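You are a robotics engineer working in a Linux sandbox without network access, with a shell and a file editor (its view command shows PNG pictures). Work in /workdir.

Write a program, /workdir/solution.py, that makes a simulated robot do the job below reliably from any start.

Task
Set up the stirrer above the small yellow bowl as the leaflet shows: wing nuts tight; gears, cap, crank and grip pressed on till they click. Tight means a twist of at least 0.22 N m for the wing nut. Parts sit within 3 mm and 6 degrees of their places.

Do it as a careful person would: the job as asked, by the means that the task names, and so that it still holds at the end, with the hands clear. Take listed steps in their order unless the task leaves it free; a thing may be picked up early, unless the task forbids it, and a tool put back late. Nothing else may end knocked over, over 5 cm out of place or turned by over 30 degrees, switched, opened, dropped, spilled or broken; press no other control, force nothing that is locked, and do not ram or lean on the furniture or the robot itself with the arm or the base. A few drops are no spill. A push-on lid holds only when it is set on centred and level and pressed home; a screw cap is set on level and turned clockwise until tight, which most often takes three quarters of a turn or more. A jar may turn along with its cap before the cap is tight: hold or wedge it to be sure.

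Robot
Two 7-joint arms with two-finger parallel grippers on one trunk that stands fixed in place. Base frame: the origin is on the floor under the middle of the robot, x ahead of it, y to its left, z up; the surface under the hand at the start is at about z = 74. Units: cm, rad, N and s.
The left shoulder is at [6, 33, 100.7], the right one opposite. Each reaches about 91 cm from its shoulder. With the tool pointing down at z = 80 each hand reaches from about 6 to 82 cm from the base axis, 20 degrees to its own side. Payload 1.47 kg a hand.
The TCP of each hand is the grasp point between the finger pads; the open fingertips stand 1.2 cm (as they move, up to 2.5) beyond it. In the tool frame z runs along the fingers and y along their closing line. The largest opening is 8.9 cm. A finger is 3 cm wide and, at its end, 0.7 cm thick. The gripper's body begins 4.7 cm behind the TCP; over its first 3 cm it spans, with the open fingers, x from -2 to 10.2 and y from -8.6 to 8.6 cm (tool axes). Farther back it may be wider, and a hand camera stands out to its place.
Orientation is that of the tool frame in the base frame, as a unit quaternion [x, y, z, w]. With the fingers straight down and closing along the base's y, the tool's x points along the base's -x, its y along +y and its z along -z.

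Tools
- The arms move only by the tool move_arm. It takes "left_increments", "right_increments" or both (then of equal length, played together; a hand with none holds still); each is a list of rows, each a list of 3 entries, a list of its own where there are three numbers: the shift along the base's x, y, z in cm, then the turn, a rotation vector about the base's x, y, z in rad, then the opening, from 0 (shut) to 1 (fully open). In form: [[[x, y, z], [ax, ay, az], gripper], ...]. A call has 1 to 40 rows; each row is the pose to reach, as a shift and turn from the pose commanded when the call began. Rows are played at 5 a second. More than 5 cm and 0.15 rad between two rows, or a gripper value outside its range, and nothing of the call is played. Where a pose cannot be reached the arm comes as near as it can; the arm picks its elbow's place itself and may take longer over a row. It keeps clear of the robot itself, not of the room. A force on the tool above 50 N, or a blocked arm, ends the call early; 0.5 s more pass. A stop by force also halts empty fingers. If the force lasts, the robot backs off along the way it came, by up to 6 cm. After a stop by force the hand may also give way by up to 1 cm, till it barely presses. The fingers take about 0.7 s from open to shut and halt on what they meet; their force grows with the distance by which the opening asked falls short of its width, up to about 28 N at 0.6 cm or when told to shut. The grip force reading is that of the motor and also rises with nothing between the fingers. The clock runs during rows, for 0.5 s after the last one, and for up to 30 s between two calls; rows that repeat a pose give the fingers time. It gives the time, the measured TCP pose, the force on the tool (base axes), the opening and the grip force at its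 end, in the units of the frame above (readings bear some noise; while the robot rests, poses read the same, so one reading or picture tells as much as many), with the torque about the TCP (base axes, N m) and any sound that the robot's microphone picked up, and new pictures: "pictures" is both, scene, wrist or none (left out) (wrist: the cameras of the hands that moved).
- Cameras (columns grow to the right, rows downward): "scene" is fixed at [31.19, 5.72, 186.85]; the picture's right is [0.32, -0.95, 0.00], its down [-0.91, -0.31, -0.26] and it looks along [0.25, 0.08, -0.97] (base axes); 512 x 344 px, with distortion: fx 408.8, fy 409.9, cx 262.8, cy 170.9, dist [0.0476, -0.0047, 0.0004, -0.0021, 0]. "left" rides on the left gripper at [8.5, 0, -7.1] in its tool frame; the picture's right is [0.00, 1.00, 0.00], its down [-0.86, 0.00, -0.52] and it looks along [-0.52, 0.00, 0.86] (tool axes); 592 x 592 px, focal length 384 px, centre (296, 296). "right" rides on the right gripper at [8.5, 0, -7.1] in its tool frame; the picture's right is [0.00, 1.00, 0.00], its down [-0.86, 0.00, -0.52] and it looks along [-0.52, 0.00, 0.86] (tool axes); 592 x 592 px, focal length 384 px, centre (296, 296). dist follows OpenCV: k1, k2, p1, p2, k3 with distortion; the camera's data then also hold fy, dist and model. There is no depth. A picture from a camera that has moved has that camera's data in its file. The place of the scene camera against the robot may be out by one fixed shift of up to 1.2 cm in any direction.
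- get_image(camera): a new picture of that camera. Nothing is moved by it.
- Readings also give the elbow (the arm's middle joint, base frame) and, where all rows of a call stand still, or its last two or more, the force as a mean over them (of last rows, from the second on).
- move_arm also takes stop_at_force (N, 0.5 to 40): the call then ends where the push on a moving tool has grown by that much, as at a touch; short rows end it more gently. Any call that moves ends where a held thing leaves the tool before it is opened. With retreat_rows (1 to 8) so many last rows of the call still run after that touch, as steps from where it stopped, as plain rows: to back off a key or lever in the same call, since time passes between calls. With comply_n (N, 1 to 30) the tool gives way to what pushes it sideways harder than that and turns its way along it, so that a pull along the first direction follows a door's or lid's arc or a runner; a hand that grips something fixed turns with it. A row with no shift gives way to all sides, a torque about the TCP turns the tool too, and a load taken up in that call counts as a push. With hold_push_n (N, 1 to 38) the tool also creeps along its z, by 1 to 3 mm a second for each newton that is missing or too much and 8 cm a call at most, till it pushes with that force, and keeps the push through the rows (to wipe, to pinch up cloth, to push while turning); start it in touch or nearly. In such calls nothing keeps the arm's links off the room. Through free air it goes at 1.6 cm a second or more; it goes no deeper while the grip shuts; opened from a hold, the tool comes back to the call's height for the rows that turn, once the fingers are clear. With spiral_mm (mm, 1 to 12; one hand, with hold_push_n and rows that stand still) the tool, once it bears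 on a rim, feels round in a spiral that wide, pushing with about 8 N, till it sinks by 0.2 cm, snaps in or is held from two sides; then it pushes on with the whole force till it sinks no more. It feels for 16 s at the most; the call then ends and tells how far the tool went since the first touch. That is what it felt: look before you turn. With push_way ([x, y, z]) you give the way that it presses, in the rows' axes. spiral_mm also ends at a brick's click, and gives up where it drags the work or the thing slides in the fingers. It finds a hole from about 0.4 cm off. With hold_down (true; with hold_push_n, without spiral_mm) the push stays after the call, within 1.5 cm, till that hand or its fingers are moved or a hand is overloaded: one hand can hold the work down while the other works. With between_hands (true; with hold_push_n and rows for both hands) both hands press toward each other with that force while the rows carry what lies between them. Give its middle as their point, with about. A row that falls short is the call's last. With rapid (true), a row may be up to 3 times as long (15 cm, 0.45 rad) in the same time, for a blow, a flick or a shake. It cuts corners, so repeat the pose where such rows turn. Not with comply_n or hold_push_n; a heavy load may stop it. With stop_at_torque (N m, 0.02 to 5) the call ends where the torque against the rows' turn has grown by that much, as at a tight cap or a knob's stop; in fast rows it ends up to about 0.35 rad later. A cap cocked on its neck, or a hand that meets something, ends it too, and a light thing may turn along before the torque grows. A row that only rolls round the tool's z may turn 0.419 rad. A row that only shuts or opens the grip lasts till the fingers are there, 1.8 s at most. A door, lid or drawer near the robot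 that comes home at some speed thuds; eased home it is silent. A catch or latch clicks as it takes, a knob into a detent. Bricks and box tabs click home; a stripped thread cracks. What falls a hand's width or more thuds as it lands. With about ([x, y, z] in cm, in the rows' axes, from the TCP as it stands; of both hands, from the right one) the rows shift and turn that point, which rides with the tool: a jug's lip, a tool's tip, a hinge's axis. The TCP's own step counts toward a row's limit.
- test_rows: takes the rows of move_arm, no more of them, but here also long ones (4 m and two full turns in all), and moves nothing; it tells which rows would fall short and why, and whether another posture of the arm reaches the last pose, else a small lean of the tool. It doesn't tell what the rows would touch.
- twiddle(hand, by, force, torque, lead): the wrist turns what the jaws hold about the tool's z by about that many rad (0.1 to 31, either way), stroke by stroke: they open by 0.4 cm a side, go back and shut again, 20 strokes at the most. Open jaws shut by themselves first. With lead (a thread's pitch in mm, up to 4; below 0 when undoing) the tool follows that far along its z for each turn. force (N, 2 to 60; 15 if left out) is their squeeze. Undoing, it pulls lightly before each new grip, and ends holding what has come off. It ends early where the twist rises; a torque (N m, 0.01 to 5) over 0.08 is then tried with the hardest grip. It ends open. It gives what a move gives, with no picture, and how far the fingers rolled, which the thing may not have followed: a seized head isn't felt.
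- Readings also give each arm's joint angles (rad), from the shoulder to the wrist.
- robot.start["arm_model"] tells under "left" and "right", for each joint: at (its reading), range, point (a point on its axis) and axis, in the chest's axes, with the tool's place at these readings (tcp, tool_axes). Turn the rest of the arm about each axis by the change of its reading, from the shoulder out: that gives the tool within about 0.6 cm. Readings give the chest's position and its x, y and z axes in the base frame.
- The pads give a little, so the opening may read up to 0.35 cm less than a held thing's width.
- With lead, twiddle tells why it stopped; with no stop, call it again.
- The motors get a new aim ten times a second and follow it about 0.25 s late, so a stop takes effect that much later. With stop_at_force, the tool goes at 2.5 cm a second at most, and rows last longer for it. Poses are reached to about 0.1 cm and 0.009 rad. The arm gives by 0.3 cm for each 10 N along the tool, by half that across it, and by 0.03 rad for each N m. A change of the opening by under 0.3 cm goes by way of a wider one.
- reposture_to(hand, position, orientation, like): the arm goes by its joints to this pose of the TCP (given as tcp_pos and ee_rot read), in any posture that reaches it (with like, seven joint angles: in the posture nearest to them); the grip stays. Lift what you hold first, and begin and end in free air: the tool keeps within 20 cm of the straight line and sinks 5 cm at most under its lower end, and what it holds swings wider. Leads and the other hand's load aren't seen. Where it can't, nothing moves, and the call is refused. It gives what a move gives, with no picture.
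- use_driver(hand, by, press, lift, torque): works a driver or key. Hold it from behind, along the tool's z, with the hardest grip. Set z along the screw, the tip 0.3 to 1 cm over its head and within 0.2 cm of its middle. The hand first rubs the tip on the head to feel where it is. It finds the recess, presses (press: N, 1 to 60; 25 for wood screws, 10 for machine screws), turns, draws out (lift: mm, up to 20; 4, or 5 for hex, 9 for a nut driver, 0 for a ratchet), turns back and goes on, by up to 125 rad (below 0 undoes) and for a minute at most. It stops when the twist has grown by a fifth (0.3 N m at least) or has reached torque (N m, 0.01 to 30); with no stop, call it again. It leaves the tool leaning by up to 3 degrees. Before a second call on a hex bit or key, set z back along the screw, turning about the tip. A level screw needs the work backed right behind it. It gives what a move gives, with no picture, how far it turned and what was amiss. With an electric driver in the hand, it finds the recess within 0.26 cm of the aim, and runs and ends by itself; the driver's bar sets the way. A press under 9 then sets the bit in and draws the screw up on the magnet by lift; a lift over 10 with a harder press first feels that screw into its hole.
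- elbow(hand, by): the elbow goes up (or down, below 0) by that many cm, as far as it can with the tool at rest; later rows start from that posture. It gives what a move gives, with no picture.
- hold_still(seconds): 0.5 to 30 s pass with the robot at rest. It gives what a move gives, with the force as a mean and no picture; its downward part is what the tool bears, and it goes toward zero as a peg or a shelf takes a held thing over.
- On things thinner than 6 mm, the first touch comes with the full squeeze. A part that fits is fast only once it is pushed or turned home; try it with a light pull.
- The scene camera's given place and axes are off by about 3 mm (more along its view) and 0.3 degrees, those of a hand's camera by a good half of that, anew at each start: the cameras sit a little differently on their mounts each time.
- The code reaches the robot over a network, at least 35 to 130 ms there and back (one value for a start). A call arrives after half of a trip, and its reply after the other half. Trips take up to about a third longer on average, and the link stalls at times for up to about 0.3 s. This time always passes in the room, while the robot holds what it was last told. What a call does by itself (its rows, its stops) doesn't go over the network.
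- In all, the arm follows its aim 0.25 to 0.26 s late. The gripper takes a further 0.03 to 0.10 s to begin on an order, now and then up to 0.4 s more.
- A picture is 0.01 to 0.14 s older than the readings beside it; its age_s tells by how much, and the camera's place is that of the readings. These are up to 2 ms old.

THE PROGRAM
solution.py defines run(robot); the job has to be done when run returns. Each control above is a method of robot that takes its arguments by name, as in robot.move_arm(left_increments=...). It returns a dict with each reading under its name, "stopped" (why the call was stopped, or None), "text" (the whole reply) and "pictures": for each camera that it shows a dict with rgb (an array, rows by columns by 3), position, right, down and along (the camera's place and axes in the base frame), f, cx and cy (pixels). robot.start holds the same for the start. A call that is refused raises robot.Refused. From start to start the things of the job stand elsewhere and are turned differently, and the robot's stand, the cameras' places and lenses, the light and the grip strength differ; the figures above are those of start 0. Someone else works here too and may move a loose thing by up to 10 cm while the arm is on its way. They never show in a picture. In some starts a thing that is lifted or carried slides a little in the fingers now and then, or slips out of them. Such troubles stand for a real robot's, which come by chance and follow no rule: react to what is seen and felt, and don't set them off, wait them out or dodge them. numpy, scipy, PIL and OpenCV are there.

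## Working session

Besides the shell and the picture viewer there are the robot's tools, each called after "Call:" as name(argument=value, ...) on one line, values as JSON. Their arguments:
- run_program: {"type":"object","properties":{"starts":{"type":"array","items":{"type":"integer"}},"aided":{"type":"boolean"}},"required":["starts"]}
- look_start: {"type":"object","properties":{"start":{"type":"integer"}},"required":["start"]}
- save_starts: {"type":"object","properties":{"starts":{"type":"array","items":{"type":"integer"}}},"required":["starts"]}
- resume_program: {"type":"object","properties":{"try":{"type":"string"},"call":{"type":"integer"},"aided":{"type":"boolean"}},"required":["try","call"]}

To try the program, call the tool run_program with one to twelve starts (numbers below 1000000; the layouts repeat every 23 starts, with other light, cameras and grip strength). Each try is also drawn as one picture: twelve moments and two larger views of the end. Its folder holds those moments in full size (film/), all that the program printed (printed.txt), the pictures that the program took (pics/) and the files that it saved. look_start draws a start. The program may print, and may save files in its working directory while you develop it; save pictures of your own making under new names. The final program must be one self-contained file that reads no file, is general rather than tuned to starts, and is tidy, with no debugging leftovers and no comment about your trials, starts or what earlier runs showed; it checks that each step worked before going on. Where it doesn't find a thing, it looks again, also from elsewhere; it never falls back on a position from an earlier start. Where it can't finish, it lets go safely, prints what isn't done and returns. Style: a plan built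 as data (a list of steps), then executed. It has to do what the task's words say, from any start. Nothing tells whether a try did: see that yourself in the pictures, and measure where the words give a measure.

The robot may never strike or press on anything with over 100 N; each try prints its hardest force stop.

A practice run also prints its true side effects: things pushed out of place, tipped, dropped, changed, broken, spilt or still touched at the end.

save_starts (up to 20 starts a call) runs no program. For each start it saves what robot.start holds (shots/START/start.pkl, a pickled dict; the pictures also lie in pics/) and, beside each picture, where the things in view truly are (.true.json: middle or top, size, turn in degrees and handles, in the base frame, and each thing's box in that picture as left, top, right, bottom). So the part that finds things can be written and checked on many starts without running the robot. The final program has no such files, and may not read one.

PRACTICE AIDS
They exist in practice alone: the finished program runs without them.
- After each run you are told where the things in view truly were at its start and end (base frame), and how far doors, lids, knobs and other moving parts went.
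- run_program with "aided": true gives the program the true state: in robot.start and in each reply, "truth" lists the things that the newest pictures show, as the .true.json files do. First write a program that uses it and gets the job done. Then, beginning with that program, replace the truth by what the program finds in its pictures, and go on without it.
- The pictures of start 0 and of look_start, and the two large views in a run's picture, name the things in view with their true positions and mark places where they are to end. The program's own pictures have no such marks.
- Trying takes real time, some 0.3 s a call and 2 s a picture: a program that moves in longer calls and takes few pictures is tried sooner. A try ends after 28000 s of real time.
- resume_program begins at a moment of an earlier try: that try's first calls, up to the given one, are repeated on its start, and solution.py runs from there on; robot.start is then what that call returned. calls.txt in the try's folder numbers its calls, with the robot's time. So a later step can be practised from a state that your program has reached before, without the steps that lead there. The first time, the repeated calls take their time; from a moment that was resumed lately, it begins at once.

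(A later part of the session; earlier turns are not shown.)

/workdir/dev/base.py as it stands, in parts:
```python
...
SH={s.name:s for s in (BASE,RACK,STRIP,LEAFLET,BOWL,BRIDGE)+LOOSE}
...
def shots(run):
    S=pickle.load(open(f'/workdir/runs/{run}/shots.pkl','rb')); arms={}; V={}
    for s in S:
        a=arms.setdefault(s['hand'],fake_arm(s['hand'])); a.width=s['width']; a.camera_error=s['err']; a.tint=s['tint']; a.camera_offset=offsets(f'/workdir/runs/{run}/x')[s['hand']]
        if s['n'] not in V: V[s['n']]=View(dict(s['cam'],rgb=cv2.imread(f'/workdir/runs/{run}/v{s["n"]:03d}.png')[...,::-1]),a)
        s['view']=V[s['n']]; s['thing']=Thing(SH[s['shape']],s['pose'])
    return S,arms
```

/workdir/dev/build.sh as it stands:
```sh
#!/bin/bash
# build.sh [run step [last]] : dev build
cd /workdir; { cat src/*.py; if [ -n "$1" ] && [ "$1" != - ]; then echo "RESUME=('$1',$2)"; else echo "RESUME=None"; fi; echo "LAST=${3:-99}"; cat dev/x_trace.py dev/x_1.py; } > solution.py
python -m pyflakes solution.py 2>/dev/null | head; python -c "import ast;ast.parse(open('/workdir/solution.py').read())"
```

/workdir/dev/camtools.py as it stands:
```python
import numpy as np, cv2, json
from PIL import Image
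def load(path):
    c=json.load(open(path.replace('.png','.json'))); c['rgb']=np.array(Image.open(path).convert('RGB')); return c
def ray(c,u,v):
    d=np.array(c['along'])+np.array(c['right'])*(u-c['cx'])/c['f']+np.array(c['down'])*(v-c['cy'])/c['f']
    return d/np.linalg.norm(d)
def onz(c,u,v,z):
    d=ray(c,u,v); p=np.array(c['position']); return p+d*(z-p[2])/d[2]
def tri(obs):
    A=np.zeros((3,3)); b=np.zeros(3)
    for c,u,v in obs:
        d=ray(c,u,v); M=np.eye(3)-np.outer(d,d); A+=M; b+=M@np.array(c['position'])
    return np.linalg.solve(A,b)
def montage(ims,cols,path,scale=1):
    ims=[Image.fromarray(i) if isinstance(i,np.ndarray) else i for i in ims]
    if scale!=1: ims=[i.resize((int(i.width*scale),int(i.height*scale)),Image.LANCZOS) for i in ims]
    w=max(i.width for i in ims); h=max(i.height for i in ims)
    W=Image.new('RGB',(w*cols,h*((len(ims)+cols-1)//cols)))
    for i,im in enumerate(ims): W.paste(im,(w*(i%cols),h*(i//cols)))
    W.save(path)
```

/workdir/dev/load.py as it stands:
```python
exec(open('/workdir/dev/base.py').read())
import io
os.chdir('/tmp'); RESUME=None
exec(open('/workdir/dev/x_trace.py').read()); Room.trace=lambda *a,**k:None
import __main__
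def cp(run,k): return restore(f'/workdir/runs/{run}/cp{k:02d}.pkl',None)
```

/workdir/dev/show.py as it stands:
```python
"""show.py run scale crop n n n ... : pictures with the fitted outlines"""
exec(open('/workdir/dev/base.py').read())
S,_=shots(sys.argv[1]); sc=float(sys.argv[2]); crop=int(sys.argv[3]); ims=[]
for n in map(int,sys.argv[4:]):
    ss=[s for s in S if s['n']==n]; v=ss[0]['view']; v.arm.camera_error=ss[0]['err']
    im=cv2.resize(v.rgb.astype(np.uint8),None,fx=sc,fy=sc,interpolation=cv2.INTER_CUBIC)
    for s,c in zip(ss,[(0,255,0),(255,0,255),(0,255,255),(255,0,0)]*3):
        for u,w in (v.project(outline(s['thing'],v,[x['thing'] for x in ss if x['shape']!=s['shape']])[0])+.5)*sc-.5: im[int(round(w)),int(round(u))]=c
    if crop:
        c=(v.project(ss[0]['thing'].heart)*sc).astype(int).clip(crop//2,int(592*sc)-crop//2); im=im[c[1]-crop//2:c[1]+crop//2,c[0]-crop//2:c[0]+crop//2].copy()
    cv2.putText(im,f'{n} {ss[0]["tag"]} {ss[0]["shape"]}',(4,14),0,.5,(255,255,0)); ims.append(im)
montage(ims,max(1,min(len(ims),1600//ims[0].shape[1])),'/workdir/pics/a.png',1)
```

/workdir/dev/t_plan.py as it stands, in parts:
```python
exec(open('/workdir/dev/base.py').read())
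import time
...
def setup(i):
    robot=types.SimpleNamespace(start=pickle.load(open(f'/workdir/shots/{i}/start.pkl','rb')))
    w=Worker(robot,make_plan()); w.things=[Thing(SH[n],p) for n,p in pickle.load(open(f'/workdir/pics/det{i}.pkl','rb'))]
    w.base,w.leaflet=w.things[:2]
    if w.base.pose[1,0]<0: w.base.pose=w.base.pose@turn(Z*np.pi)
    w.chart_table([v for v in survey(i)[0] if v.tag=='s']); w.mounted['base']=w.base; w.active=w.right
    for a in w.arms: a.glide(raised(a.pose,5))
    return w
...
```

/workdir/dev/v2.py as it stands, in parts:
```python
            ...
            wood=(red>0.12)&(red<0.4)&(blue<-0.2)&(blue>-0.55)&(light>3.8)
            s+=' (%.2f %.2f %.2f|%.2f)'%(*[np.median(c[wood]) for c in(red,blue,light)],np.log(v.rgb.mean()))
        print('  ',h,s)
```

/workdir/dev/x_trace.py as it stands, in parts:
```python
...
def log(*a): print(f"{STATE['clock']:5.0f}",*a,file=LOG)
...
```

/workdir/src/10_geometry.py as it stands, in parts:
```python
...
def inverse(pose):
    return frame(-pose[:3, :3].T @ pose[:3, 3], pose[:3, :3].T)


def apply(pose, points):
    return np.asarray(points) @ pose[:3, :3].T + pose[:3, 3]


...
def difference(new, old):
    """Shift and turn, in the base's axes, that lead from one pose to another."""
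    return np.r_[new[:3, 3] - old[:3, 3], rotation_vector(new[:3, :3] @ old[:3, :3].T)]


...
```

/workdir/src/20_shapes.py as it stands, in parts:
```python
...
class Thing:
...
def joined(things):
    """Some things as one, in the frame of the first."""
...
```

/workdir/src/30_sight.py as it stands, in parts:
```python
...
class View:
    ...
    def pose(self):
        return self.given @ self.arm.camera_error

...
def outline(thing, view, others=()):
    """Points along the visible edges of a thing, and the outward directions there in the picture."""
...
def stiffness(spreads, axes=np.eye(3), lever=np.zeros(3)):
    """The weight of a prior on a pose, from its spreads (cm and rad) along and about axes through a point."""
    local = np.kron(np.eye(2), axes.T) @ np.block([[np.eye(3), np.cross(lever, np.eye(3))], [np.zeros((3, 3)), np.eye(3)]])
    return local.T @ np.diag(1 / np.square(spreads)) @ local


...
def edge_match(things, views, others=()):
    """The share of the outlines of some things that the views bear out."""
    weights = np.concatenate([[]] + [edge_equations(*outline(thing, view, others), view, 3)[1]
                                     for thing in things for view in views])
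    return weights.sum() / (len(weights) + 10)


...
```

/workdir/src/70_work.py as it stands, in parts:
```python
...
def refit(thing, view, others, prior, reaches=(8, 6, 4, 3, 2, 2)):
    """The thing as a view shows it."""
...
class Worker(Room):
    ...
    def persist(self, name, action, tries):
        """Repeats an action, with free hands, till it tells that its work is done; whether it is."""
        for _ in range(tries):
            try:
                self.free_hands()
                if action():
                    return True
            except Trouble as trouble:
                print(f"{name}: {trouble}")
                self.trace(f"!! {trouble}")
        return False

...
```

View /workdir/pics/a.png

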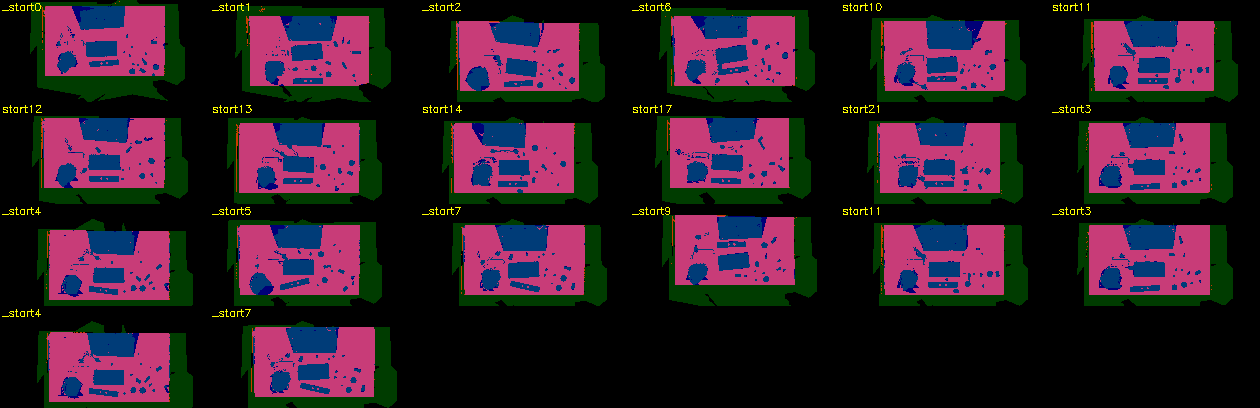

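```bash
cd /workdir; export OMP_NUM_THREADS=1 OPENBLAS_NUM_THREADS=1; cat > dev/t_grp.py <<'E'
exec(open('/workdir/dev/base.py').read())
import time
for run in sys.argv[1:]:
  S,_=shots(run)
  for s in S:
    if s['tag'] in('held','mounted') and s['n']<41:
        v=s['view']; v.arm.camera_error=s['err']; T=[Thing(SH[n],p) for n,p in s['things']]; base=T[0]
        parts=[base]+[t for t in T[1:] if t.shape.holds and t.pose[2,3]>75 and abs(apply(inverse(base.pose),t.pose[:3,3])[1])<.5 and t.pose[2,3]<88 and not(np.allclose(t.pose,s['before']))]
        t0=time.time(); whole,others=joined(parts),[t for t in T if t not in parts]
        seen=refit(whole,v,others,stiffness((0.5,0.5,0.002,0.0002,0.0002,0.03)),(14,10,7,5,3,2))
        print(s['n'],s['tag'][0],s['shape'][:4],len(parts),'%.2f %.2f'%tuple(edge_match([t],[v],others) for t in(whole,seen)),len(outline(whole,v,others)[0]),(difference(seen.pose,whole.pose)[[0,1,5]]*(1,1,12.8)).round(2),'%.1fs'%(time.time()-t0))
E
python dev/t_grp.py 013_start4 & 
sed -i 's/w.chart_table(\[v/w.chart_table([v/' dev/t_plan.py; python dev/t_plan.py 3 4 7 11 > /tmp/p1.txt 2>&1; wait; cat /tmp/p1.txt
```

```text
3 h bowl 1 0.56 0.61 346 [ 0.   -0.01 -0.01] 0.1s
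4 m bowl 1 0.71 0.77 208 [ 0.   -0.01  0.01] 0.1s
7 h pill 2 0.40 0.68 171 [-0.09 -0.13 -0.06] 0.1s
8 m pill 2 0.36 0.55 278 [-0.08 -0.11  0.01] 0.1s
16 h pill 3 0.45 0.56 140 [-0.08 -0.16  0.08] 0.1s
17 m pill 3 0.33 0.55 110 [-0.09 -0.19  0.09] 0.1s
20 h rim  4 0.43 0.54 385 [ 0.06 -0.04 -0.01] 0.1s
21 m rim  4 0.26 0.42 366 [-0.24 -0.1   0.21] 0.1s
24 h rim  5 0.26 0.63 144 [-0.32 -0.17  0.25] 0.1s
25 m rim  5 0.05 0.37 103 [-0.35 -0.15  0.06] 0.1s
28 h spac 6 0.19 0.48 260 [-0.29 -0.02  0.22] 0.1s
29 m spac 6 0.19 0.47 222 [-0.29  0.05  0.2 ] 0.1s
32 h spac 7 0.14 0.50 515 [-0.44  0.11  0.09] 0.1s
33 m spac 7 0.22 0.49 404 [-0.22  0.14 -0.04] 0.1s
36 h brid 8 0.00 0.56 52 [-0.3   0.04  0.07] 0.1s
39 h brid 8 0.00 0.56 74 [-0.28 -0.03  0.06] 0.1s
40 h brid 8 0.00 0.00 0 [0. 0. 0.] 0.1s
3: !!there is no way to take the red beater!!FAIL9s [red2l 0.6c2.0/0.3c0.2*[35 69]][pil0l 0.0c0.1/0.0c0.1]4s [whi0l 0.7c1.1/0.8c0.7]2s [cra1r 0.2c0.3/0.3c0.3*[35 -6]][cra0l 0.2c0.2/0.2c0.2]3s !glide[cap0r 0.2c0.2/0.2c0.3]1s total 30s
4: [bow1l 0.7c1.9/0.7c1.9]5s [whi0l 0.3c0.2/1.2c1.7]3s [red2l 0.3c0.4/0.4c0.7*[35 60]][red0l 0.7c0.6/0.8c0.8]5s total 25s
7: [bow1l 0.7c1.9/0.7c1.9]3s [whi0l 0.6c1.6/1.0c1.1]2s !glide[red0l 0.9c2.0/0.6c0.5]2s total 18s
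11: [bow1l 0.7c1.9/0.7c1.9]5s [win0l 0.2c0.1/0.2c0.1*[32  6]][win0l 0.0c0.0/0.0c0.0]1s [red0l 0.6c1.4/0.2c0.3*[35 63]][whi0l 0.5c2.2/1.5c2.4]9s total 32s
```

```bash
cd /workdir; sed -i 's/^                print(f"{name}: {trouble}")/                print(f"{name}: {trouble}")/' src/70_work.py; python - <<'E'
s=open('/workdir/dev/x_trace.py').read()
if 'def print' not in s: s+="\n_print=print\ndef print(*a,**k):\n    if 'not done' in str(a[0]) or len(a)>1: _print(*a,**k)\n"
open('/workdir/dev/x_trace.py','w').write(s)
s=open('/workdir/dev/load.py').read()
open('/workdir/dev/load.py','w').write(s+"print=_print\n")
E
dev/build.sh
```

```text
(no output)
```

Call:
run_program(starts=[4,7,8,15,16,18,19,20,22])

```text
start 4: the program ran to its end; ended at 652 s after 388 calls; force stops 0; side effects: none; picture: runs/014_start4/film.png
truly, at the start (base frame, cm): stirrer base middle [44.0, 10.5, 81.7], turned -90.0 degrees; small folding bowl middle [35.1, 46.8, 78.1], turned 65.0 degrees; stirrer bridge middle [28.9, 15.9, 74.6], turned -97.0 degrees; red beater middle [63.2, 36.1, 75.8], turned -123.0 degrees; long pillar middle [34.7, -45.7, 78.1], turned 46.0 degrees; rim clamp middle [40.6, -18.9, 74.5], turned -126.0 degrees; short spacer middle [56.8, 7.9, 75.1], turned 133.0 degrees; white beater middle [63.2, 25.2, 75.7], turned -38.0 degrees; long pillar middle [36.0, -30.2, 78.1], turned 77.0 degrees; rim clamp middle [52.6, -39.1, 74.5], turned -51.0 degrees; short spacer middle [46.5, -11.4, 75.1], turned 82.0 degrees; wing nut middle [57.0, -21.6, 75.1], turned 21.0 degrees; beater gear middle [31.3, -14.0, 75.0], turned 100.0 degrees; beater gear middle [31.2, -23.0, 75.0], turned 170.0 degrees; spindle cap middle [67.0, -19.2,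 74.7], turned -141.0 degrees; stirrer crank middle [41.8, -27.6, 75.6], turned 138.0 degrees
truly, at the end (base frame, cm): stirrer base middle [44.0, 10.5, 81.7], turned -90.0 degrees; small folding bowl middle [43.9, 10.7, 79.5], turned 4.0 degrees; stirrer bridge middle [28.9, 15.9, 74.6], turned -97.0 degrees; red beater middle [63.2, 36.1, 75.8], turned -123.0 degrees; long pillar middle [34.7, -45.7, 78.1], turned 46.0 degrees; rim clamp middle [40.6, -18.9, 74.5], turned -126.0 degrees; short spacer middle [56.8, 7.9, 75.1], turned 133.0 degrees; long pillar middle [36.0, -30.2, 78.1], turned 77.0 degrees; rim clamp middle [52.6, -39.1, 74.5], turned -51.0 degrees; short spacer middle [46.5, -11.4, 75.1], turned 82.0 degrees; wing nut middle [28.0, -5.1, 75.1], turned 1.0 degrees; wing nut middle [57.0, -21.6, 75.1], turned 21.0 degrees; beater gear middle [31.3, -14.0, 75.0], turned 100.0 degrees; beater gear middle [31.2, -23.0, 75.0], turned 170.0 degrees; spindle cap middle [67.0, -19.2, 74.7], turned -141.0 degrees; stirrer crank middle [41.8, -27.6, 75.6], turned 138.0 degrees
not done bowl

start 7: the program ran to its end; ended at 1307 s after 752 calls; force stops 1, the hardest at 52 N; side effects: none; picture: runs/014_start7/film.png
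truly, at the start (base frame, cm): stirrer base middle [49.5, 15.7, 81.7], turned -87.0 degrees; small folding bowl middle [39.9, 48.5, 78.1], turned -1.0 degrees; stirrer bridge middle [33.2, 14.3, 74.6], turned -103.0 degrees; red beater middle [59.8, 58.6, 75.7], turned -59.0 degrees; long pillar middle [64.1, 12.1, 78.1], turned 70.0 degrees; rim clamp middle [62.4, 28.3, 74.5], turned -28.0 degrees; short spacer middle [65.5, -13.9, 75.1], turned -37.0 degrees; white beater middle [64.0, 44.4, 75.7], turned 33.0 degrees; long pillar middle [62.1, 0.4, 78.1], turned 85.0 degrees; rim clamp middle [33.3, -33.6, 74.5], turned 168.0 degrees; short spacer middle [44.1, -5.3, 75.1], turned 130.0 degrees; wing nut middle [64.7, -4.0, 75.1], turned 1.0 degrees; wing nut middle [44.4, -15.1, 75.1], turned -63.0 degrees; beater gear middle [41.1, -24.0, 75.0], turned 18.0 degrees; beater gear middle [31.9, -19.0, 75.0], turned -4.0 degrees; spindle cap middle [36.0, -12.6, 74.7], turned 120.0 degrees
truly, at the end (base frame, cm): stirrer base middle [49.5, 15.7, 81.7], turned -87.0 degrees; small folding bowl middle [45.9, 13.2, 82.2], turned -61.0 degrees; stirrer bridge middle [34.9, 12.0, 74.6], turned -87.0 degrees; red beater middle [59.8, 58.6, 75.7], turned -59.0 degrees; long pillar middle [48.8, 28.5, 79.5], turned 57.0 degrees; rim clamp middle [47.8, 29.4, 84.0], turned 139.0 degrees; white beater middle [64.0, 44.4, 75.7], turned 33.0 degrees; short spacer middle [48.7, 28.5, 85.6], turned 102.0 degrees; wing nut middle [44.4, -15.1, 75.1], turned -63.0 degrees; beater gear middle [41.1, -24.0, 75.0], turned 18.0 degrees; beater gear middle [31.9, -19.0, 75.0], turned -4.0 degrees; spindle cap middle [36.0, -12.6, 74.7], turned 120.0 degrees; green cover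 shell middle [44.0, 96.5, 74.7], turned -90.0 degrees
not done bridge

start 8: the program ran to its end; ended at 566 s after 304 calls; force stops 0; side effects: st nut1 is still touched; picture: runs/014_start8/film.png
truly, at the start (base frame, cm): stirrer base middle [44.7, 14.3, 81.7], turned -90.0 degrees; small folding bowl middle [33.2, 48.8, 78.1], turned -95.0 degrees; stirrer bridge middle [28.3, 18.8, 74.6], turned -107.0 degrees; red beater middle [60.8, 49.7, 75.7], turned -38.0 degrees; long pillar middle [67.0, -15.1, 78.1], turned 174.0 degrees; rim clamp middle [46.1, -14.3, 74.5], turned -7.0 degrees; short spacer middle [58.1, 1.4, 75.1], turned -173.0 degrees; white beater middle [61.0, 55.7, 75.8], turned -49.0 degrees; long pillar middle [58.1, -22.4, 78.1], turned -167.0 degrees; rim clamp middle [43.8, -24.2, 74.5], turned 102.0 degrees; short spacer middle [25.2, 0.9, 75.1], turned -8.0 degrees; wing nut middle [29.0, -24.9, 75.1], turned 68.0 degrees; wing nut middle [43.4, -33.5, 75.1], turned 120.0 degrees; beater gear middle [36.3, -24.6, 75.0], turned -104.0 degrees; beater gear middle [29.6, -14.9, 75.0], turned -97.0 degrees; spindle cap middle [60.1, -11.0, 74.7], turned -62.0 degrees
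truly, at the end (base frame, cm): stirrer base middle [44.6, 14.4, 81.7], turned -90.0 degrees; small folding bowl middle [44.5, 14.4, 79.5], turned 148.0 degrees; stirrer bridge middle [44.6, 14.3, 87.3], turned -90.0 degrees; red beater middle [60.8, 49.7, 75.7], turned -38.0 degrees; long pillar middle [44.6, 27.2, 79.5], turned 146.0 degrees; white beater middle [61.0, 55.7, 75.8], turned -49.0 degrees; long pillar middle [44.7, 1.6, 79.5], turned -98.0 degrees; wing nut middle [44.6, 27.2, 89.0], turned 128.0 degrees; wing nut middle [45.3, 12.7, 120.3], turned -61.0 degrees; beater gear middle [36.3, -24.6, 75.0], turned -104.0 degrees; beater gear middle [29.6, -14.9, 75.0], turned -97.0 degrees; spindle cap middle [60.1, -11.0, 74.7], turned -62.0 degrees; stirrer crank middle [39.4, -15.0, 75.6], turned -49.0 degrees; crank grip middle [34.4, -6.7, 75.4], turned -139.0 degrees
not done right wing nut

start 15: the program ran to its end; ended at 818 s after 484 calls; force stops 0; side effects: none; picture: runs/014_start15/film.png
truly, at the start (base frame, cm): stirrer base middle [54.3, 18.9, 81.7], turned -90.0 degrees; small folding bowl middle [44.2, 59.1, 78.1], turned 159.0 degrees; stirrer bridge middle [38.6, 13.1, 74.6], turned -82.0 degrees; red beater middle [75.6, 42.5, 75.7], turned 100.0 degrees; long pillar middle [29.7, 2.6, 78.1], turned -93.0 degrees; rim clamp middle [78.7, -17.1, 74.5], turned 74.0 degrees; short spacer middle [70.7, 7.5, 75.1], turned -168.0 degrees; white beater middle [74.0, 31.5, 75.7], turned 144.0 degrees; long pillar middle [58.2, -7.2, 78.1], turned -109.0 degrees; rim clamp middle [36.9, -19.9, 74.5], turned 131.0 degrees; short spacer middle [38.4, -13.8, 75.1], turned -58.0 degrees; wing nut middle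 [68.9, 1.0, 75.1], turned 14.0 degrees; wing nut middle [76.3, -9.6, 75.1], turned 150.0 degrees; beater gear middle [44.3, -31.1, 75.0], turned -121.0 degrees; beater gear middle [49.5, -2.1, 75.0], turned 157.0 degrees; spindle cap middle [45.5, -21.0, 74.7], turned 105.0 degrees
truly, at the end (base frame, cm): stirrer base middle [54.3, 18.9, 81.7], turned -90.0 degrees; small folding bowl middle [54.2, 18.8, 79.5], turned 111.0 degrees; stirrer bridge middle [38.6, 13.1, 74.6], turned -82.0 degrees; long pillar middle [29.7, 2.6, 78.1], turned -93.0 degrees; white beater middle [74.0, 31.5, 75.7], turned 144.0 degrees; long pillar middle [54.2, 31.8, 79.5], turned -143.0 degrees; rim clamp middle [36.9, -19.9, 74.5], turned 131.0 degrees; short spacer middle [38.4, -13.8, 75.1], turned -58.0 degrees; beater gear middle [44.3, -31.1, 75.0], turned -121.0 degrees; beater gear middle [49.5, -2.1, 75.0], turned 157.0 degrees; spindle cap middle [45.5, -21.0, 74.7], turned 105.0 degrees; stirrer crank middle [70.4, -5.2, 75.6], turned 65.0 degrees; crank grip middle [61.2, -30.5, 75.4], turned -101.0 degrees; green cover shell middle [49.0, 101.5, 74.7], turned -90.0 degrees
not done right pillar

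start 16: the program ran to its end; ended at 785 s after 425 calls; force stops 12, the hardest at 73 N; side effects: st base is still touched; st nut0 is still touched; picture: runs/014_start16/film.png
truly, at the start (base frame, cm): stirrer base middle [51.6, 27.1, 81.7], turned 89.0 degrees; small folding bowl middle [47.7, 65.5, 78.1], turned -104.0 degrees; stirrer bridge middle [34.2, 26.7, 74.6], turned -91.0 degrees; red beater middle [70.8, 29.2, 75.7], turned 146.0 degrees; long pillar middle [47.4, -28.2, 78.1], turned -167.0 degrees; rim clamp middle [76.0, -6.0, 74.5], turned -9.0 degrees; short spacer middle [73.4, -14.6, 75.1], turned 46.0 degrees; white beater middle [71.9, 42.6, 75.7], turned 154.0 degrees; long pillar middle [68.9, 3.6, 78.1], turned -96.0 degrees; rim clamp middle [65.8, 15.0, 74.5], turned 11.0 degrees; short spacer middle [48.0, -5.4, 75.1], turned 150.0 degrees; wing nut middle [61.9, -24.1, 75.1], turned 136.0 degrees; wing nut middle [30.4, 1.1, 75.1], turned -93.0 degrees; beater gear middle [40.9, 1.1, 75.0], turned -40.0 degrees; beater gear middle [53.2, 3.5, 75.0], turned -124.0 degrees; spindle cap middle [69.5, -3.9, 74.7], turned -62.0 degrees
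truly, at the end (base frame, cm): stirrer base middle [51.6, 27.3, 81.7], turned 89.0 degrees; small folding bowl middle [51.6, 27.1, 79.5], turned 163.0 degrees; stirrer bridge middle [51.7, 27.2, 87.3], turned -92.0 degrees; red beater middle [70.8, 29.2, 75.7], turned 146.0 degrees; long pillar middle [51.3, 14.5, 79.5], turned 116.0 degrees; rim clamp middle [51.5, 15.8, 84.0], turned 88.0 degrees; short spacer middle [51.4, 14.5, 85.6], turned 20.0 degrees; white beater middle [71.9, 42.6, 75.7], turned 154.0 degrees; long pillar middle [52.0, 40.1, 79.5], turned -27.0 degrees; rim clamp middle [51.9, 38.9, 84.0], turned -94.0 degrees; short spacer middle [52.0, 40.2, 85.6], turned -147.0 degrees; wing nut middle [50.3, 14.1, 90.5], turned -78.0 degrees; wing nut middle [51.9, 40.1, 89.0], turned 161.0 degrees; beater gear middle [40.9, 1.1, 75.0], turned -40.0 degrees; beater gear middle [53.2, 3.5, 75.0], turned -124.0 degrees; stirrer crank middle [72.0, 24.8, 75.6], turned 82.0 degrees
not done right wing nut

start 18: the program ran to its end; ended at 854 s after 502 calls; force stops 0; side effects: none; picture: runs/014_start18/film.png
truly, at the start (base frame, cm): stirrer base middle [64.1, 23.6, 81.7], turned 90.0 degrees; small folding bowl middle [45.5, 56.4, 78.1], turned -113.0 degrees; stirrer bridge middle [42.2, 25.6, 74.6], turned -97.0 degrees; red beater middle [67.3, 65.6, 75.7], turned 114.0 degrees; long pillar middle [57.5, -7.6, 78.1], turned 139.0 degrees; rim clamp middle [51.6, -1.2, 74.5], turned -121.0 degrees; short spacer middle [42.1, -6.7, 75.1], turned -26.0 degrees; white beater middle [73.6, 45.8, 75.7], turned -2.0 degrees; long pillar middle [47.6, -14.9, 78.1], turned -96.0 degrees; rim clamp middle [41.7, 4.4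, 74.5], turned 65.0 degrees; short spacer middle [50.3, 10.8, 75.1], turned 43.0 degrees; wing nut middle [74.1, -4.1, 75.1], turned 103.0 degrees; wing nut middle [56.9, -13.2, 75.1], turned -154.0 degrees; beater gear middle [44.2, -26.6, 75.0], turned -72.0 degrees; beater gear middle [57.1, -20.9, 75.0], turned 1.0 degrees; spindle cap middle [79.2, -14.9, 74.7], turned -146.0 degrees
truly, at the end (base frame, cm): stirrer base middle [64.1, 23.7, 81.7], turned 90.0 degrees; small folding bowl middle [64.1, 24.0, 79.5], turned 21.0 degrees; red beater middle [67.3, 65.6, 75.7], turned 114.0 degrees; white beater middle [73.6, 45.8, 75.7], turned -2.0 degrees; wing nut middle [50.1, 45.0, 75.1], turned 170.0 degrees; beater gear middle [44.2, -26.6, 75.0], turned -72.0 degrees; beater gear middle [57.1, -20.9, 75.0], turned 1.0 degrees; crank grip middle [50.1, 23.1, 75.4], turned -111.0 degrees
not done right wing nut

start 19: the program ran to its end; ended at 1095 s after 641 calls; force stops 0; side effects: none; picture: runs/014_start19/film.png
truly, at the start (base frame, cm): stirrer base middle [50.0, 20.0, 81.7], turned -90.0 degrees; small folding bowl middle [39.8, 52.6, 78.1], turned -172.0 degrees; stirrer bridge middle [31.9, 20.8, 74.6], turned -85.0 degrees; red beater middle [63.8, 56.5, 75.8], turned -21.0 degrees; long pillar middle [42.5, -1.7, 78.1], turned 108.0 degrees; rim clamp middle [62.5, 4.6, 74.5], turned 144.0 degrees; short spacer middle [37.8, -4.5, 75.1], turned 179.0 degrees; white beater middle [53.3, 66.5, 75.7], turned -175.0 degrees; long pillar middle [29.5, -19.6, 78.1], turned 146.0 degrees; rim clamp middle [34.0, -12.7, 74.5], turned 25.0 degrees; short spacer middle [57.5, -31.0, 75.1], turned -21.0 degrees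; wing nut middle [50.3, -21.1, 75.1], turned -77.0 degrees; wing nut middle [44.4, -19.9, 75.1], turned 75.0 degrees; beater gear middle [28.8, 0.2, 75.0], turned -115.0 degrees; beater gear middle [43.8, -8.9, 75.0], turned 90.0 degrees; spindle cap middle [33.8, -6.7, 74.7], turned -176.0 degrees
truly, at the end (base frame, cm): stirrer base middle [50.0, 20.1, 81.7], turned -90.0 degrees; small folding bowl middle [49.8, 20.1, 79.5], turned -82.0 degrees; stirrer bridge middle [50.0, 20.0, 87.3], turned -90.0 degrees; red beater middle [63.8, 56.5, 75.8], turned -21.0 degrees; rim clamp middle [50.0, 31.6, 84.0], turned -90.0 degrees; white beater middle [53.6, 66.7, 75.7], turned -176.0 degrees; long pillar middle [50.0, 7.4, 79.5], turned 133.0 degrees; rim clamp middle [50.0, 8.7, 84.0], turned 91.0 degrees; short spacer middle [50.0, 7.3, 85.6], turned 28.0 degrees; wing nut middle [52.0, 68.1, 75.1], turned -90.0 degrees; wing nut middle [50.0, 32.9, 89.0], turned 148.0 degrees; beater gear middle [28.8, 0.2, 75.0], turned -115.0 degrees; beater gear middle [43.8, -8.9, 75.0], turned 90.0 degrees; spindle cap middle [33.8, -6.7, 74.7], turned -176.0 degrees; stirrer crank middle [48.3, -0.4, 75.6], turned -137.0 degrees; crank grip middle [36.9, -23.3, 75.4], turned 85.0 degrees
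not done right wing nut

start 20: the program ran to its end; ended at 629 s after 394 calls; force stops 0; side effects: none; picture: runs/014_start20/film.png
truly, at the start (base frame, cm): stirrer base middle [50.0, 30.0, 81.7], turned -90.0 degrees; small folding bowl middle [39.1, 63.6, 78.1], turned -51.0 degrees; stirrer bridge middle [33.6, 30.5, 74.6], turned -87.0 degrees; red beater middle [58.2, 73.7, 75.7], turned -96.0 degrees; long pillar middle [46.6, 4.2, 79.1], turned 49.0 degrees; rim clamp middle [45.6, 5.6, 74.5], turned -92.0 degrees; short spacer middle [26.8, 22.6, 75.1], turned -154.0 degrees; white beater middle [37.3, 41.3, 77.1], turned -84.0 degrees; long pillar middle [44.0, -1.9, 78.1], turned -153.0 degrees; rim clamp middle [61.4, 28.4, 74.5], turned -99.0 degrees; short spacer middle [64.6, 0.2, 75.1], turned 78.0 degrees; wing nut middle [30.9, -5.0, 75.1], turned -40.0 degrees; wing nut middle [33.0, -17.3, 75.1], turned 163.0 degrees; beater gear middle [36.6, 5.5, 75.0], turned -163.0 degrees; beater gear middle [52.1, -21.1, 75.0], turned -88.0 degrees; stirrer crank middle [64.4, -16.2, 75.6], turned 10.0 degrees
truly, at the end (base frame, cm): stirrer base middle [50.0, 30.0, 81.7], turned -90.0 degrees; small folding bowl middle [49.4, 29.8, 79.8], turned 124.0 degrees; stirrer bridge middle [33.6, 30.5, 74.6], turned -87.0 degrees; red beater middle [58.2, 73.7, 75.7], turned -96.0 degrees; long pillar middle [46.6, 4.2, 79.1], turned 49.0 degrees; rim clamp middle [45.6, 5.6, 74.5], turned -92.0 degrees; short spacer middle [26.8, 22.6, 75.1], turned -154.0 degrees; white beater middle [37.3, 41.3, 77.1], turned -84.0 degrees; long pillar middle [44.0, -1.9, 78.1], turned -153.0 degrees; rim clamp middle [37.9, -9.0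, 74.5], turned 0.0 degrees; short spacer middle [64.6, 0.2, 75.1], turned 78.0 degrees; wing nut middle [30.9, -5.0, 75.1], turned -40.0 degrees; wing nut middle [33.0, -17.3, 75.1], turned 163.0 degrees; beater gear middle [36.6, 5.5, 75.0], turned -163.0 degrees; beater gear middle [52.1, -21.1, 75.0], turned -88.0 degrees; stirrer crank middle [64.4, -16.2, 75.6], turned 10.0 degrees
not done bowl

start 22: the program ran to its end; ended at 623 s after 353 calls; force stops 0; side effects: st nut0 is still touched; picture: runs/014_start22/film.png
truly, at the start (base frame, cm): stirrer base middle [60.0, 10.0, 81.7], turned -90.0 degrees; small folding bowl middle [46.1, 45.2, 78.1], turned -57.0 degrees; stirrer bridge middle [46.1, 8.9, 74.6], turned -84.0 degrees; red beater middle [75.8, 31.6, 75.7], turned 6.0 degrees; long pillar middle [75.3, 10.9, 78.1], turned 134.0 degrees; rim clamp middle [54.8, -22.5, 74.5], turned -9.0 degrees; short spacer middle [54.9, -11.1, 75.1], turned 74.0 degrees; white beater middle [77.1, 41.9, 75.8], turned 23.0 degrees; long pillar middle [59.5, -13.2, 78.1], turned 34.0 degrees; rim clamp middle [60.8, -32.6, 74.5], turned 101.0 degrees; short spacer middle [39.0, -1.6, 75.1], turned 59.0 degrees; wing nut middle [73.9, -13.8, 75.1], turned 155.0 degrees; wing nut middle [49.4, -28.4, 75.1], turned -148.0 degrees; beater gear middle [45.7, -18.1, 75.0], turned -43.0 degrees; beater gear middle [40.5, -37.6, 75.0], turned 34.0 degrees; spindle cap middle [36.7, -10.5, 74.7], turned -37.0 degrees
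truly, at the end (base frame, cm): stirrer base middle [60.0, 10.0, 81.7], turned -90.0 degrees; small folding bowl middle [60.0, 9.9, 79.5], turned -88.0 degrees; stirrer bridge middle [60.0, 10.0, 87.3], turned -90.0 degrees; long pillar middle [60.0, -2.8, 79.5], turned 114.0 degrees; long pillar middle [60.0, 22.9, 79.5], turned 117.0 degrees; rim clamp middle [59.8, -1.4, 84.0], turned 90.0 degrees; wing nut middle [60.3, -4.0, 99.2], turned -151.0 degrees; wing nut middle [60.0, 22.8, 89.0], turned 27.0 degrees; beater gear middle [45.7, -18.1, 75.0], turned -43.0 degrees; beater gear middle [40.5, -37.6, 75.0], turned 34.0 degrees; spindle cap middle [36.7, -10.5, 74.7], turned -37.0 degrees; stirrer crank middle [74.5, -29.4, 75.6], turned -153.0 degrees; crank grip middle [48.1, -37.2, 75.4], turned 128.0 degrees; leaflet middle [91.3, 7.3, 87.3], turned -87.0 degrees
right wing nut Refused('row 1 steps farther than a row can; nothing moved')
```

```bash
cd /workdir; cat > dev/lg.sh <<'E'
#!/bin/bash
# lg.sh run from to [grep -v pattern]
awk -v a=$2 -v b=$3 '$1>=a && $1<=b' /workdir/runs/$1/log.txt | grep -vE "${4:-^$}" | grep -vE '~ row [0-9]+ : force \| $' | sed -E 's/ +/ /g; s/ T\[[^]]*\]//; s/-0\.0([] ])/0\1/g; s/([[ ])0\.0([] ])/\10\2/g; s/0\.([0-9])/.\1/g; s/the readings are.*//; s/stopped \(.*//; s/direct=//' | cut -c1-130
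E
chmod +x dev/lg.sh; for s in 8 16 18 19 22; do echo "== $s"; grep -E '==|!!' runs/014_start$s/log.txt | sed -E 's/ +/ /g; s/== cp[0-9]+ call [0-9]+//' | cut -c1-60 | tr '\n' ';'; echo; done; dev/lg.sh 014_start8 370 570 'carrier|stirrer' | awk 'NR<14 || !/regrip|stroke/' | head -60
```

```text
== 8
 31  bowl; 75 !! the fingers missed the bowl; 96 !! the fingers missed the bowl; 123  left pillar; 157  right pillar; 194  left rim clamp; 247  right rim clamp; 280  left spacer; 311  right spacer; 337  bridge; 373  left wing nut; 529  right wing nut; 552 !! the base is not in sight; 554 !! there is no place for the wing nut; 555 !! there is no place for the wing nut; 557 !! there is no place for the wing nut; 558 !! there is no place for the wing nut; 560 !! there is no place for the wing nut; 561 !! there is no place for the wing nut; 562 !! there is no place for the wing nut; 563 !! there is no place for the wing nut; 564 !! there is no place for the wing nut; 565 !! there is no place for the wing nut; 566 !! there is no place for the wing nut;
== 16
 32  bowl; 74 !! the fingers missed the bowl; 98 !! the fingers missed the bowl; 126  left pillar; 169  right pillar; 207  left rim clamp; 248  right rim clamp; 280  left spacer; 321  right spacer; 343 !! the fingers missed the spacer; 369  bridge; 425  left wing nut; 442 !! the fingers missed the wing nut; 607  right wing nut; 651 !! the base is not in sight; 690 !! the base is not in sight; 748 !! the right wing nut does not go on; 752 !! the left arm was stopped: stopped in row 9 (left han; 756 !! the left arm was stopped: stopped in row 13 (left ha; 760 !! the left arm was stopped: stopped in row 11 (left ha; 764 !! the left arm was stopped: stopped in row 10 (left ha; 769 !! the left arm was stopped: stopped in row 11 (left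 ha; 773 !! the left arm was stopped: stopped in row 11 (left ha; 777 !! the left arm was stopped: stopped in row 10 (left ha; 781 !! the left arm was stopped: stopped in row 11 (left ha; 785 !! the left arm was stopped: stopped in row 11 (left ha;
== 18
 30 !! there is no way to take the cap; 30 !! there is no way to take the cap; 30  bowl; 74 !! the fingers missed the bowl; 107  left pillar; 152  right pillar; 180  left rim clamp; 211  right rim clamp; 238  left spacer; 283  right spacer; 310  bridge; 365  left wing nut; 524  right wing nut; 548 !! the fingers missed the wing nut; 574 !! the fingers missed the wing nut; 610 !! the place is out of reach; 629 !! the place is out of reach; 664 !! the base is not in sight; 698 !! the base is not in sight; 731 !! the base is not in sight; 765 !! the base is not in sight; 788 !! the place is out of reach; 817 !! the base is not in sight;
== 19
 31  bowl; 74 !! the fingers missed the bowl; 96 !! the fingers missed the bowl; 117 !! the fingers missed the bowl; 131 !! the bowl is not where it was; 152 !! the fingers missed the bowl; 172 !! the fingers missed the bowl; 195 !! the fingers missed the bowl; 221  left pillar; 255  right pillar; 291  left rim clamp; 322  right rim clamp; 349  left spacer; 382  right spacer; 414  bridge; 450  left wing nut; 610  right wing nut; 632 !! the base is not in sight; 669 !! the base is not in sight; 699 !! the fingers missed the wing nut; 727 !! the base is not in sight; 762 !! the base is not in sight; 798 !! the base is not in sight; 833 !! the base is not in sight; 840 !! the wing nut slipped out; 907 !! no wing nut is in sight; 967 !! no wing nut is in sight; 1030 !! no wing nut is in sight; 1095 !! no wing nut is in sight;
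== 22
 30  bowl; 74 !! the fingers missed the bowl; 94 !! the fingers missed the bowl; 118 !! the fingers missed the bowl; 139 !! the fingers missed the bowl; 167  left pillar; 200  right pillar; 229  left rim clamp; 258  right rim clamp; 295  left spacer; 324  right spacer; 364  bridge; 397  left wing nut; 446 !! the fingers missed the wing nut; 599  right wing nut; 623 !! ning, **options);
 370 sunk bridge d[-.09 -.08 .07][-.2 .1 0] w 5.20 F[.9 -.4 1.8] j7 -.96
 373 mounted bridge d[-.01 -.00 -.05][-.1 -.1 -.3] edge .84 #36
 373 == cp08 call 221 left wing nut
 373 route .3 wing nut left True hold 0 cost .24 steep .00 open 3.8 at [29.0 -24.9 74.0]
 376 hover wing nut d[.07 .07 .00][0 0 .5] edge .68 col .66 #37
 383 closed wing nut w 1.82 F[-.2 0 .2] j7 -.74
 383 anchor wing nut d[.01 .02 .00][0 0 -.7] edge .54 col .51 #38
 389 held wing nut d[.11 -.00 .10][-.2 -.9 -.1] edge .68 col .65 #39
 392 above wing nut d[.08 -.04 .09][.3 -.4 .2] w 1.82 F[-.5 .4 -.2] j7 .03
 394 sunk wing nut d[.11 -.05 1.27][.2 -.4 .2] w 1.82 F[-.7 -.4 .4] j7 .03
 396 wiggle .13 wing nut w 1.82 F[-2.0 -2.3 -.6] j7 .02
 398 sunk wing nut d[.05 -.14 1.11][.1 -.2 .1] w 1.82 F[-1.3 -2.6 -.4] j7 .02
 400 sunk wing nut d[.04 -.14 .70][.1 -.2 .1] w 1.82 F[-2.6 -2.7 .8] j7 .02
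 525 ~ row 18 : the torque grew by the amount asked | 
 529 mounted wing nut d[.08 -.05 -.02][.7 -1.1 2.5] edge .13 col .48 #40
 529 == cp09 call 278 right wing nut
 529 route .1 wing nut right True hold 0 cost .07 steep .00 open 3.8 at [43.3 -33.4 74.0]
 534 hover wing nut d[.05 .04 .00][0 0 -.3] edge .71 col .69 #41
 540 closed wing nut w 1.80 F[-.2 0 .1] j7 1.01
 540 anchor wing nut d[.02 .03 .00][0 0 -.1] edge .56 col .58 #42
 545 held wing nut d[.11 .00 .04][.5 -.9 -.1] edge .71 col .44 #43
 552 search 21 
 552 !! the base is not in sight
 554 !! there is no place for the wing nut
 555 !! there is no place for the wing nut
 557 !! there is no place for the wing nut
 558 !! there is no place for the wing nut
 560 !! there is no place for the wing nut
 561 ~ | right hand out of reach, approached as far as the arm can: row 2 (row 2: the arm is stretched; short by .9 cm and 0 rad)
 561 !! there is no place for the wing nut
 562 ~ | right hand out of reach, approached as far as the arm can: row 1 (row 1: the arm is stretched; short by 1.1 cm and 0 rad)
 562 !! there is no place for the wing nut
 563 ~ | right hand out of reach, approached as far as the arm can: row 1 (row 1: the arm is stretched; short by 1.1 cm and 0 rad)
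 563 !! there is no place for the wing nut
 564 ~ | right hand out of reach, approached as far as the arm can: row 1 (row 1: the arm is stretched; short by 1.1 cm and 0 rad)
 564 !! there is no place for the wing nut
 565 ~ | right hand out of reach, approached as far as the arm can: row 1 (row 1: the arm is stretched; short by 1.1 cm and 0 rad)
 565 !! there is no place for the wing nut
 566 ~ | right hand out of reach, approached as far as the arm can: row 1 (row 1: the arm is stretched; short by 1.0 cm and 0 rad)
 566 !! there is no place for the wing nut
```

```bash
cd /workdir; for s in 8 16 18 19; do grep -E 'stirrer|mounted wing' runs/014_start$s/log.txt | grep -B2 -A3 'mounted wing' | head -6 | sed -E 's/ +/ /g' | cut -c1-70| tr '\n' ';'; echo; done; dev/lg.sh 014_start19 30 120 'route|search' | head -16;  dev/lg.sh 014_start4 30 175 'route|search|carrier' | head -40; python dev/show.py 014_start8 0.67 0 1 2 5 6 7 38 40 43
```

```text
 389 stirrer 0.20 0.21 301 [ 0.06 -0.045 0.013]; 529 stirrer 0.03 0.16 217 [ 0.153 -0.146 0.034]; 529 mounted wing nut d[0.08 -0.05 -0.02][0.7 -1.1 2.5] edge 0.13 col ; 545 stirrer 0.04 0.05 168 [0.001 0.043 0.004];
 458 stirrer 0.24 0.26 385 [-0.006 -0.039 -0.002]; 607 stirrer 0.15 0.20 251 [-0.091 0.134 -0.003]; 607 mounted wing nut d[-0.01 0.02 -0.00][0.1 -0.2 -1.5] edge 0.16 col; 624 stirrer 0.09 0.22 303 [-0.141 0.074 0.017]; 644 stirrer 0.01 0.02 358 [-0.146 0.036 -0.013]; 683 stirrer 0.00 0.00 176 [ 0. 0. -0.];
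 379 stirrer 0.55 0.64 259 [-0.02 -0.021 -0.003]; 524 stirrer 0.06 0.12 452 [-0.026 0.302 -0.013]; 524 mounted wing nut d[-0.01 0.11 -0.02][-0.1 0.1 3.7] edge 0.36 col ; 658 stirrer 0.04 0.06 389 [0.127 0.047 0.021]; 691 stirrer 0.05 0.05 388 [-0.142 0.069 0.03 ]; 725 stirrer 0.05 0.05 393 [-0.079 0.096 0.02 ];
 466 stirrer 0.41 0.46 326 [-0.017 -0.061 0.003]; 610 stirrer 0.28 0.33 247 [-0.026 0.037 0.005]; 610 mounted wing nut d[-0.01 0.01 0.01][0.1 0.0 1.8] edge 0.32 col 0.; 626 stirrer 0.05 0.17 228 [ 0.191 0.399 -0.029]; 663 stirrer 0.03 0.06 407 [-0.231 -0.048 -0.008]; 719 stirrer 0.05 0.11 331 [ 0.428 0.224 -0.027];
 31 survey 21 ['[-.02 -.20 -.11][0 -.1 0]', '[.07 .00 -.13][-.1 0 -.1]']
 31 == cp00 call 22 bowl
 56 hover bowl d[-.04 .04 -.00][.2 .1 0] edge .73 #1
 63 closed bowl w 1.29 F[0 .2 .1] j7 -1.18
 63 anchor bowl d[.06 -.15 -.03][-.8 -.2 0] edge .22 #2
 74 !! the fingers missed the bowl
 78 hover bowl d[-.02 -.07 .01][.1 0 0] edge .71 #3
 83 closed bowl w 1.03 F[0 .2 -.1] j7 2.03
 83 anchor bowl d[.08 -.14 .03][-1.3 .4 0] edge .20 #4
 96 !! the fingers missed the bowl
 101 hover bowl d[-.07 .00 .00][.2 -.1 0] edge .73 #5
 107 closed bowl w 1.09 F[0 -.2 -.3] j7 -1.03
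 107 anchor bowl d[-.06 -.22 .02][-1.0 -.2 0] edge .17 #6
 117 !! the fingers missed the bowl
 34 survey 21 ['[-.05 .16 -.20][-.1 .2 0]', '[.14 .10 .18][0 0 .1]']
 34 == cp00 call 22 bowl
 62 hover bowl d[.04 -.05 .01][0 .2 0] edge .73 #1
 68 closed bowl w 1.23 F[.1 0 -.1] j7 -1.41
 68 anchor bowl d[.08 -.05 .06][-1.2 -.1 0] edge .26 #2
 78 !! the fingers missed the bowl
 83 hover bowl d[.01 -.02 .00][.1 -.1 0] edge .73 #3
 90 closed bowl w 1.02 F[-.1 .1 -.2] j7 1.59
 90 anchor bowl d[-.21 -.07 -.02][-.1 1.6 0] edge .20 #4
 100 !! the fingers missed the bowl
 105 hover bowl d[.03 -.02 .00][.1 -.1 0] edge .72 #5
 111 closed bowl w 1.32 F[0 .1 -.1] j7 1.81
 111 anchor bowl d[-.02 -.09 .01][-.5 .8 0] edge .23 #6
 118 held bowl d[.01 .07 .01][.7 .5 0] edge .27 #7
 118 stirrer .43 .35 240 [-.111 -.044 -.018]
 120 above bowl d[.09 .04 -.03][-.1 -.4 -.3] w 1.32 F[.3 -.4 -2.3] j7 2.03
 122 sunk bowl d[.12 .13 1.15][-.1 -.4 -.3] w 1.32 F[-.8 .6 -1.6] j7 2.02
 124 sunk bowl d[.04 .11 -.12][-.1 -.4 -.3] w 1.32 F[-.5 .3 -1.8] j7 2.02
 127 stirrer .44 .52 186 [-.008 .14 .008]
 127 mounted bowl d[-.13 -.23 -.01][-.1 .2 0] edge .62 #8
 127 !! the bowl is not home
 137 hover bowl d[-.06 .01 .00][0 -.3 0] edge .69 #9
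 144 closed bowl w 1.20 F[.2 .1 -.2] j7 -.63
 144 anchor bowl d[-.04 .06 .01][.9 .1 0] edge .17 #10
 154 !! the fingers missed the bowl
```

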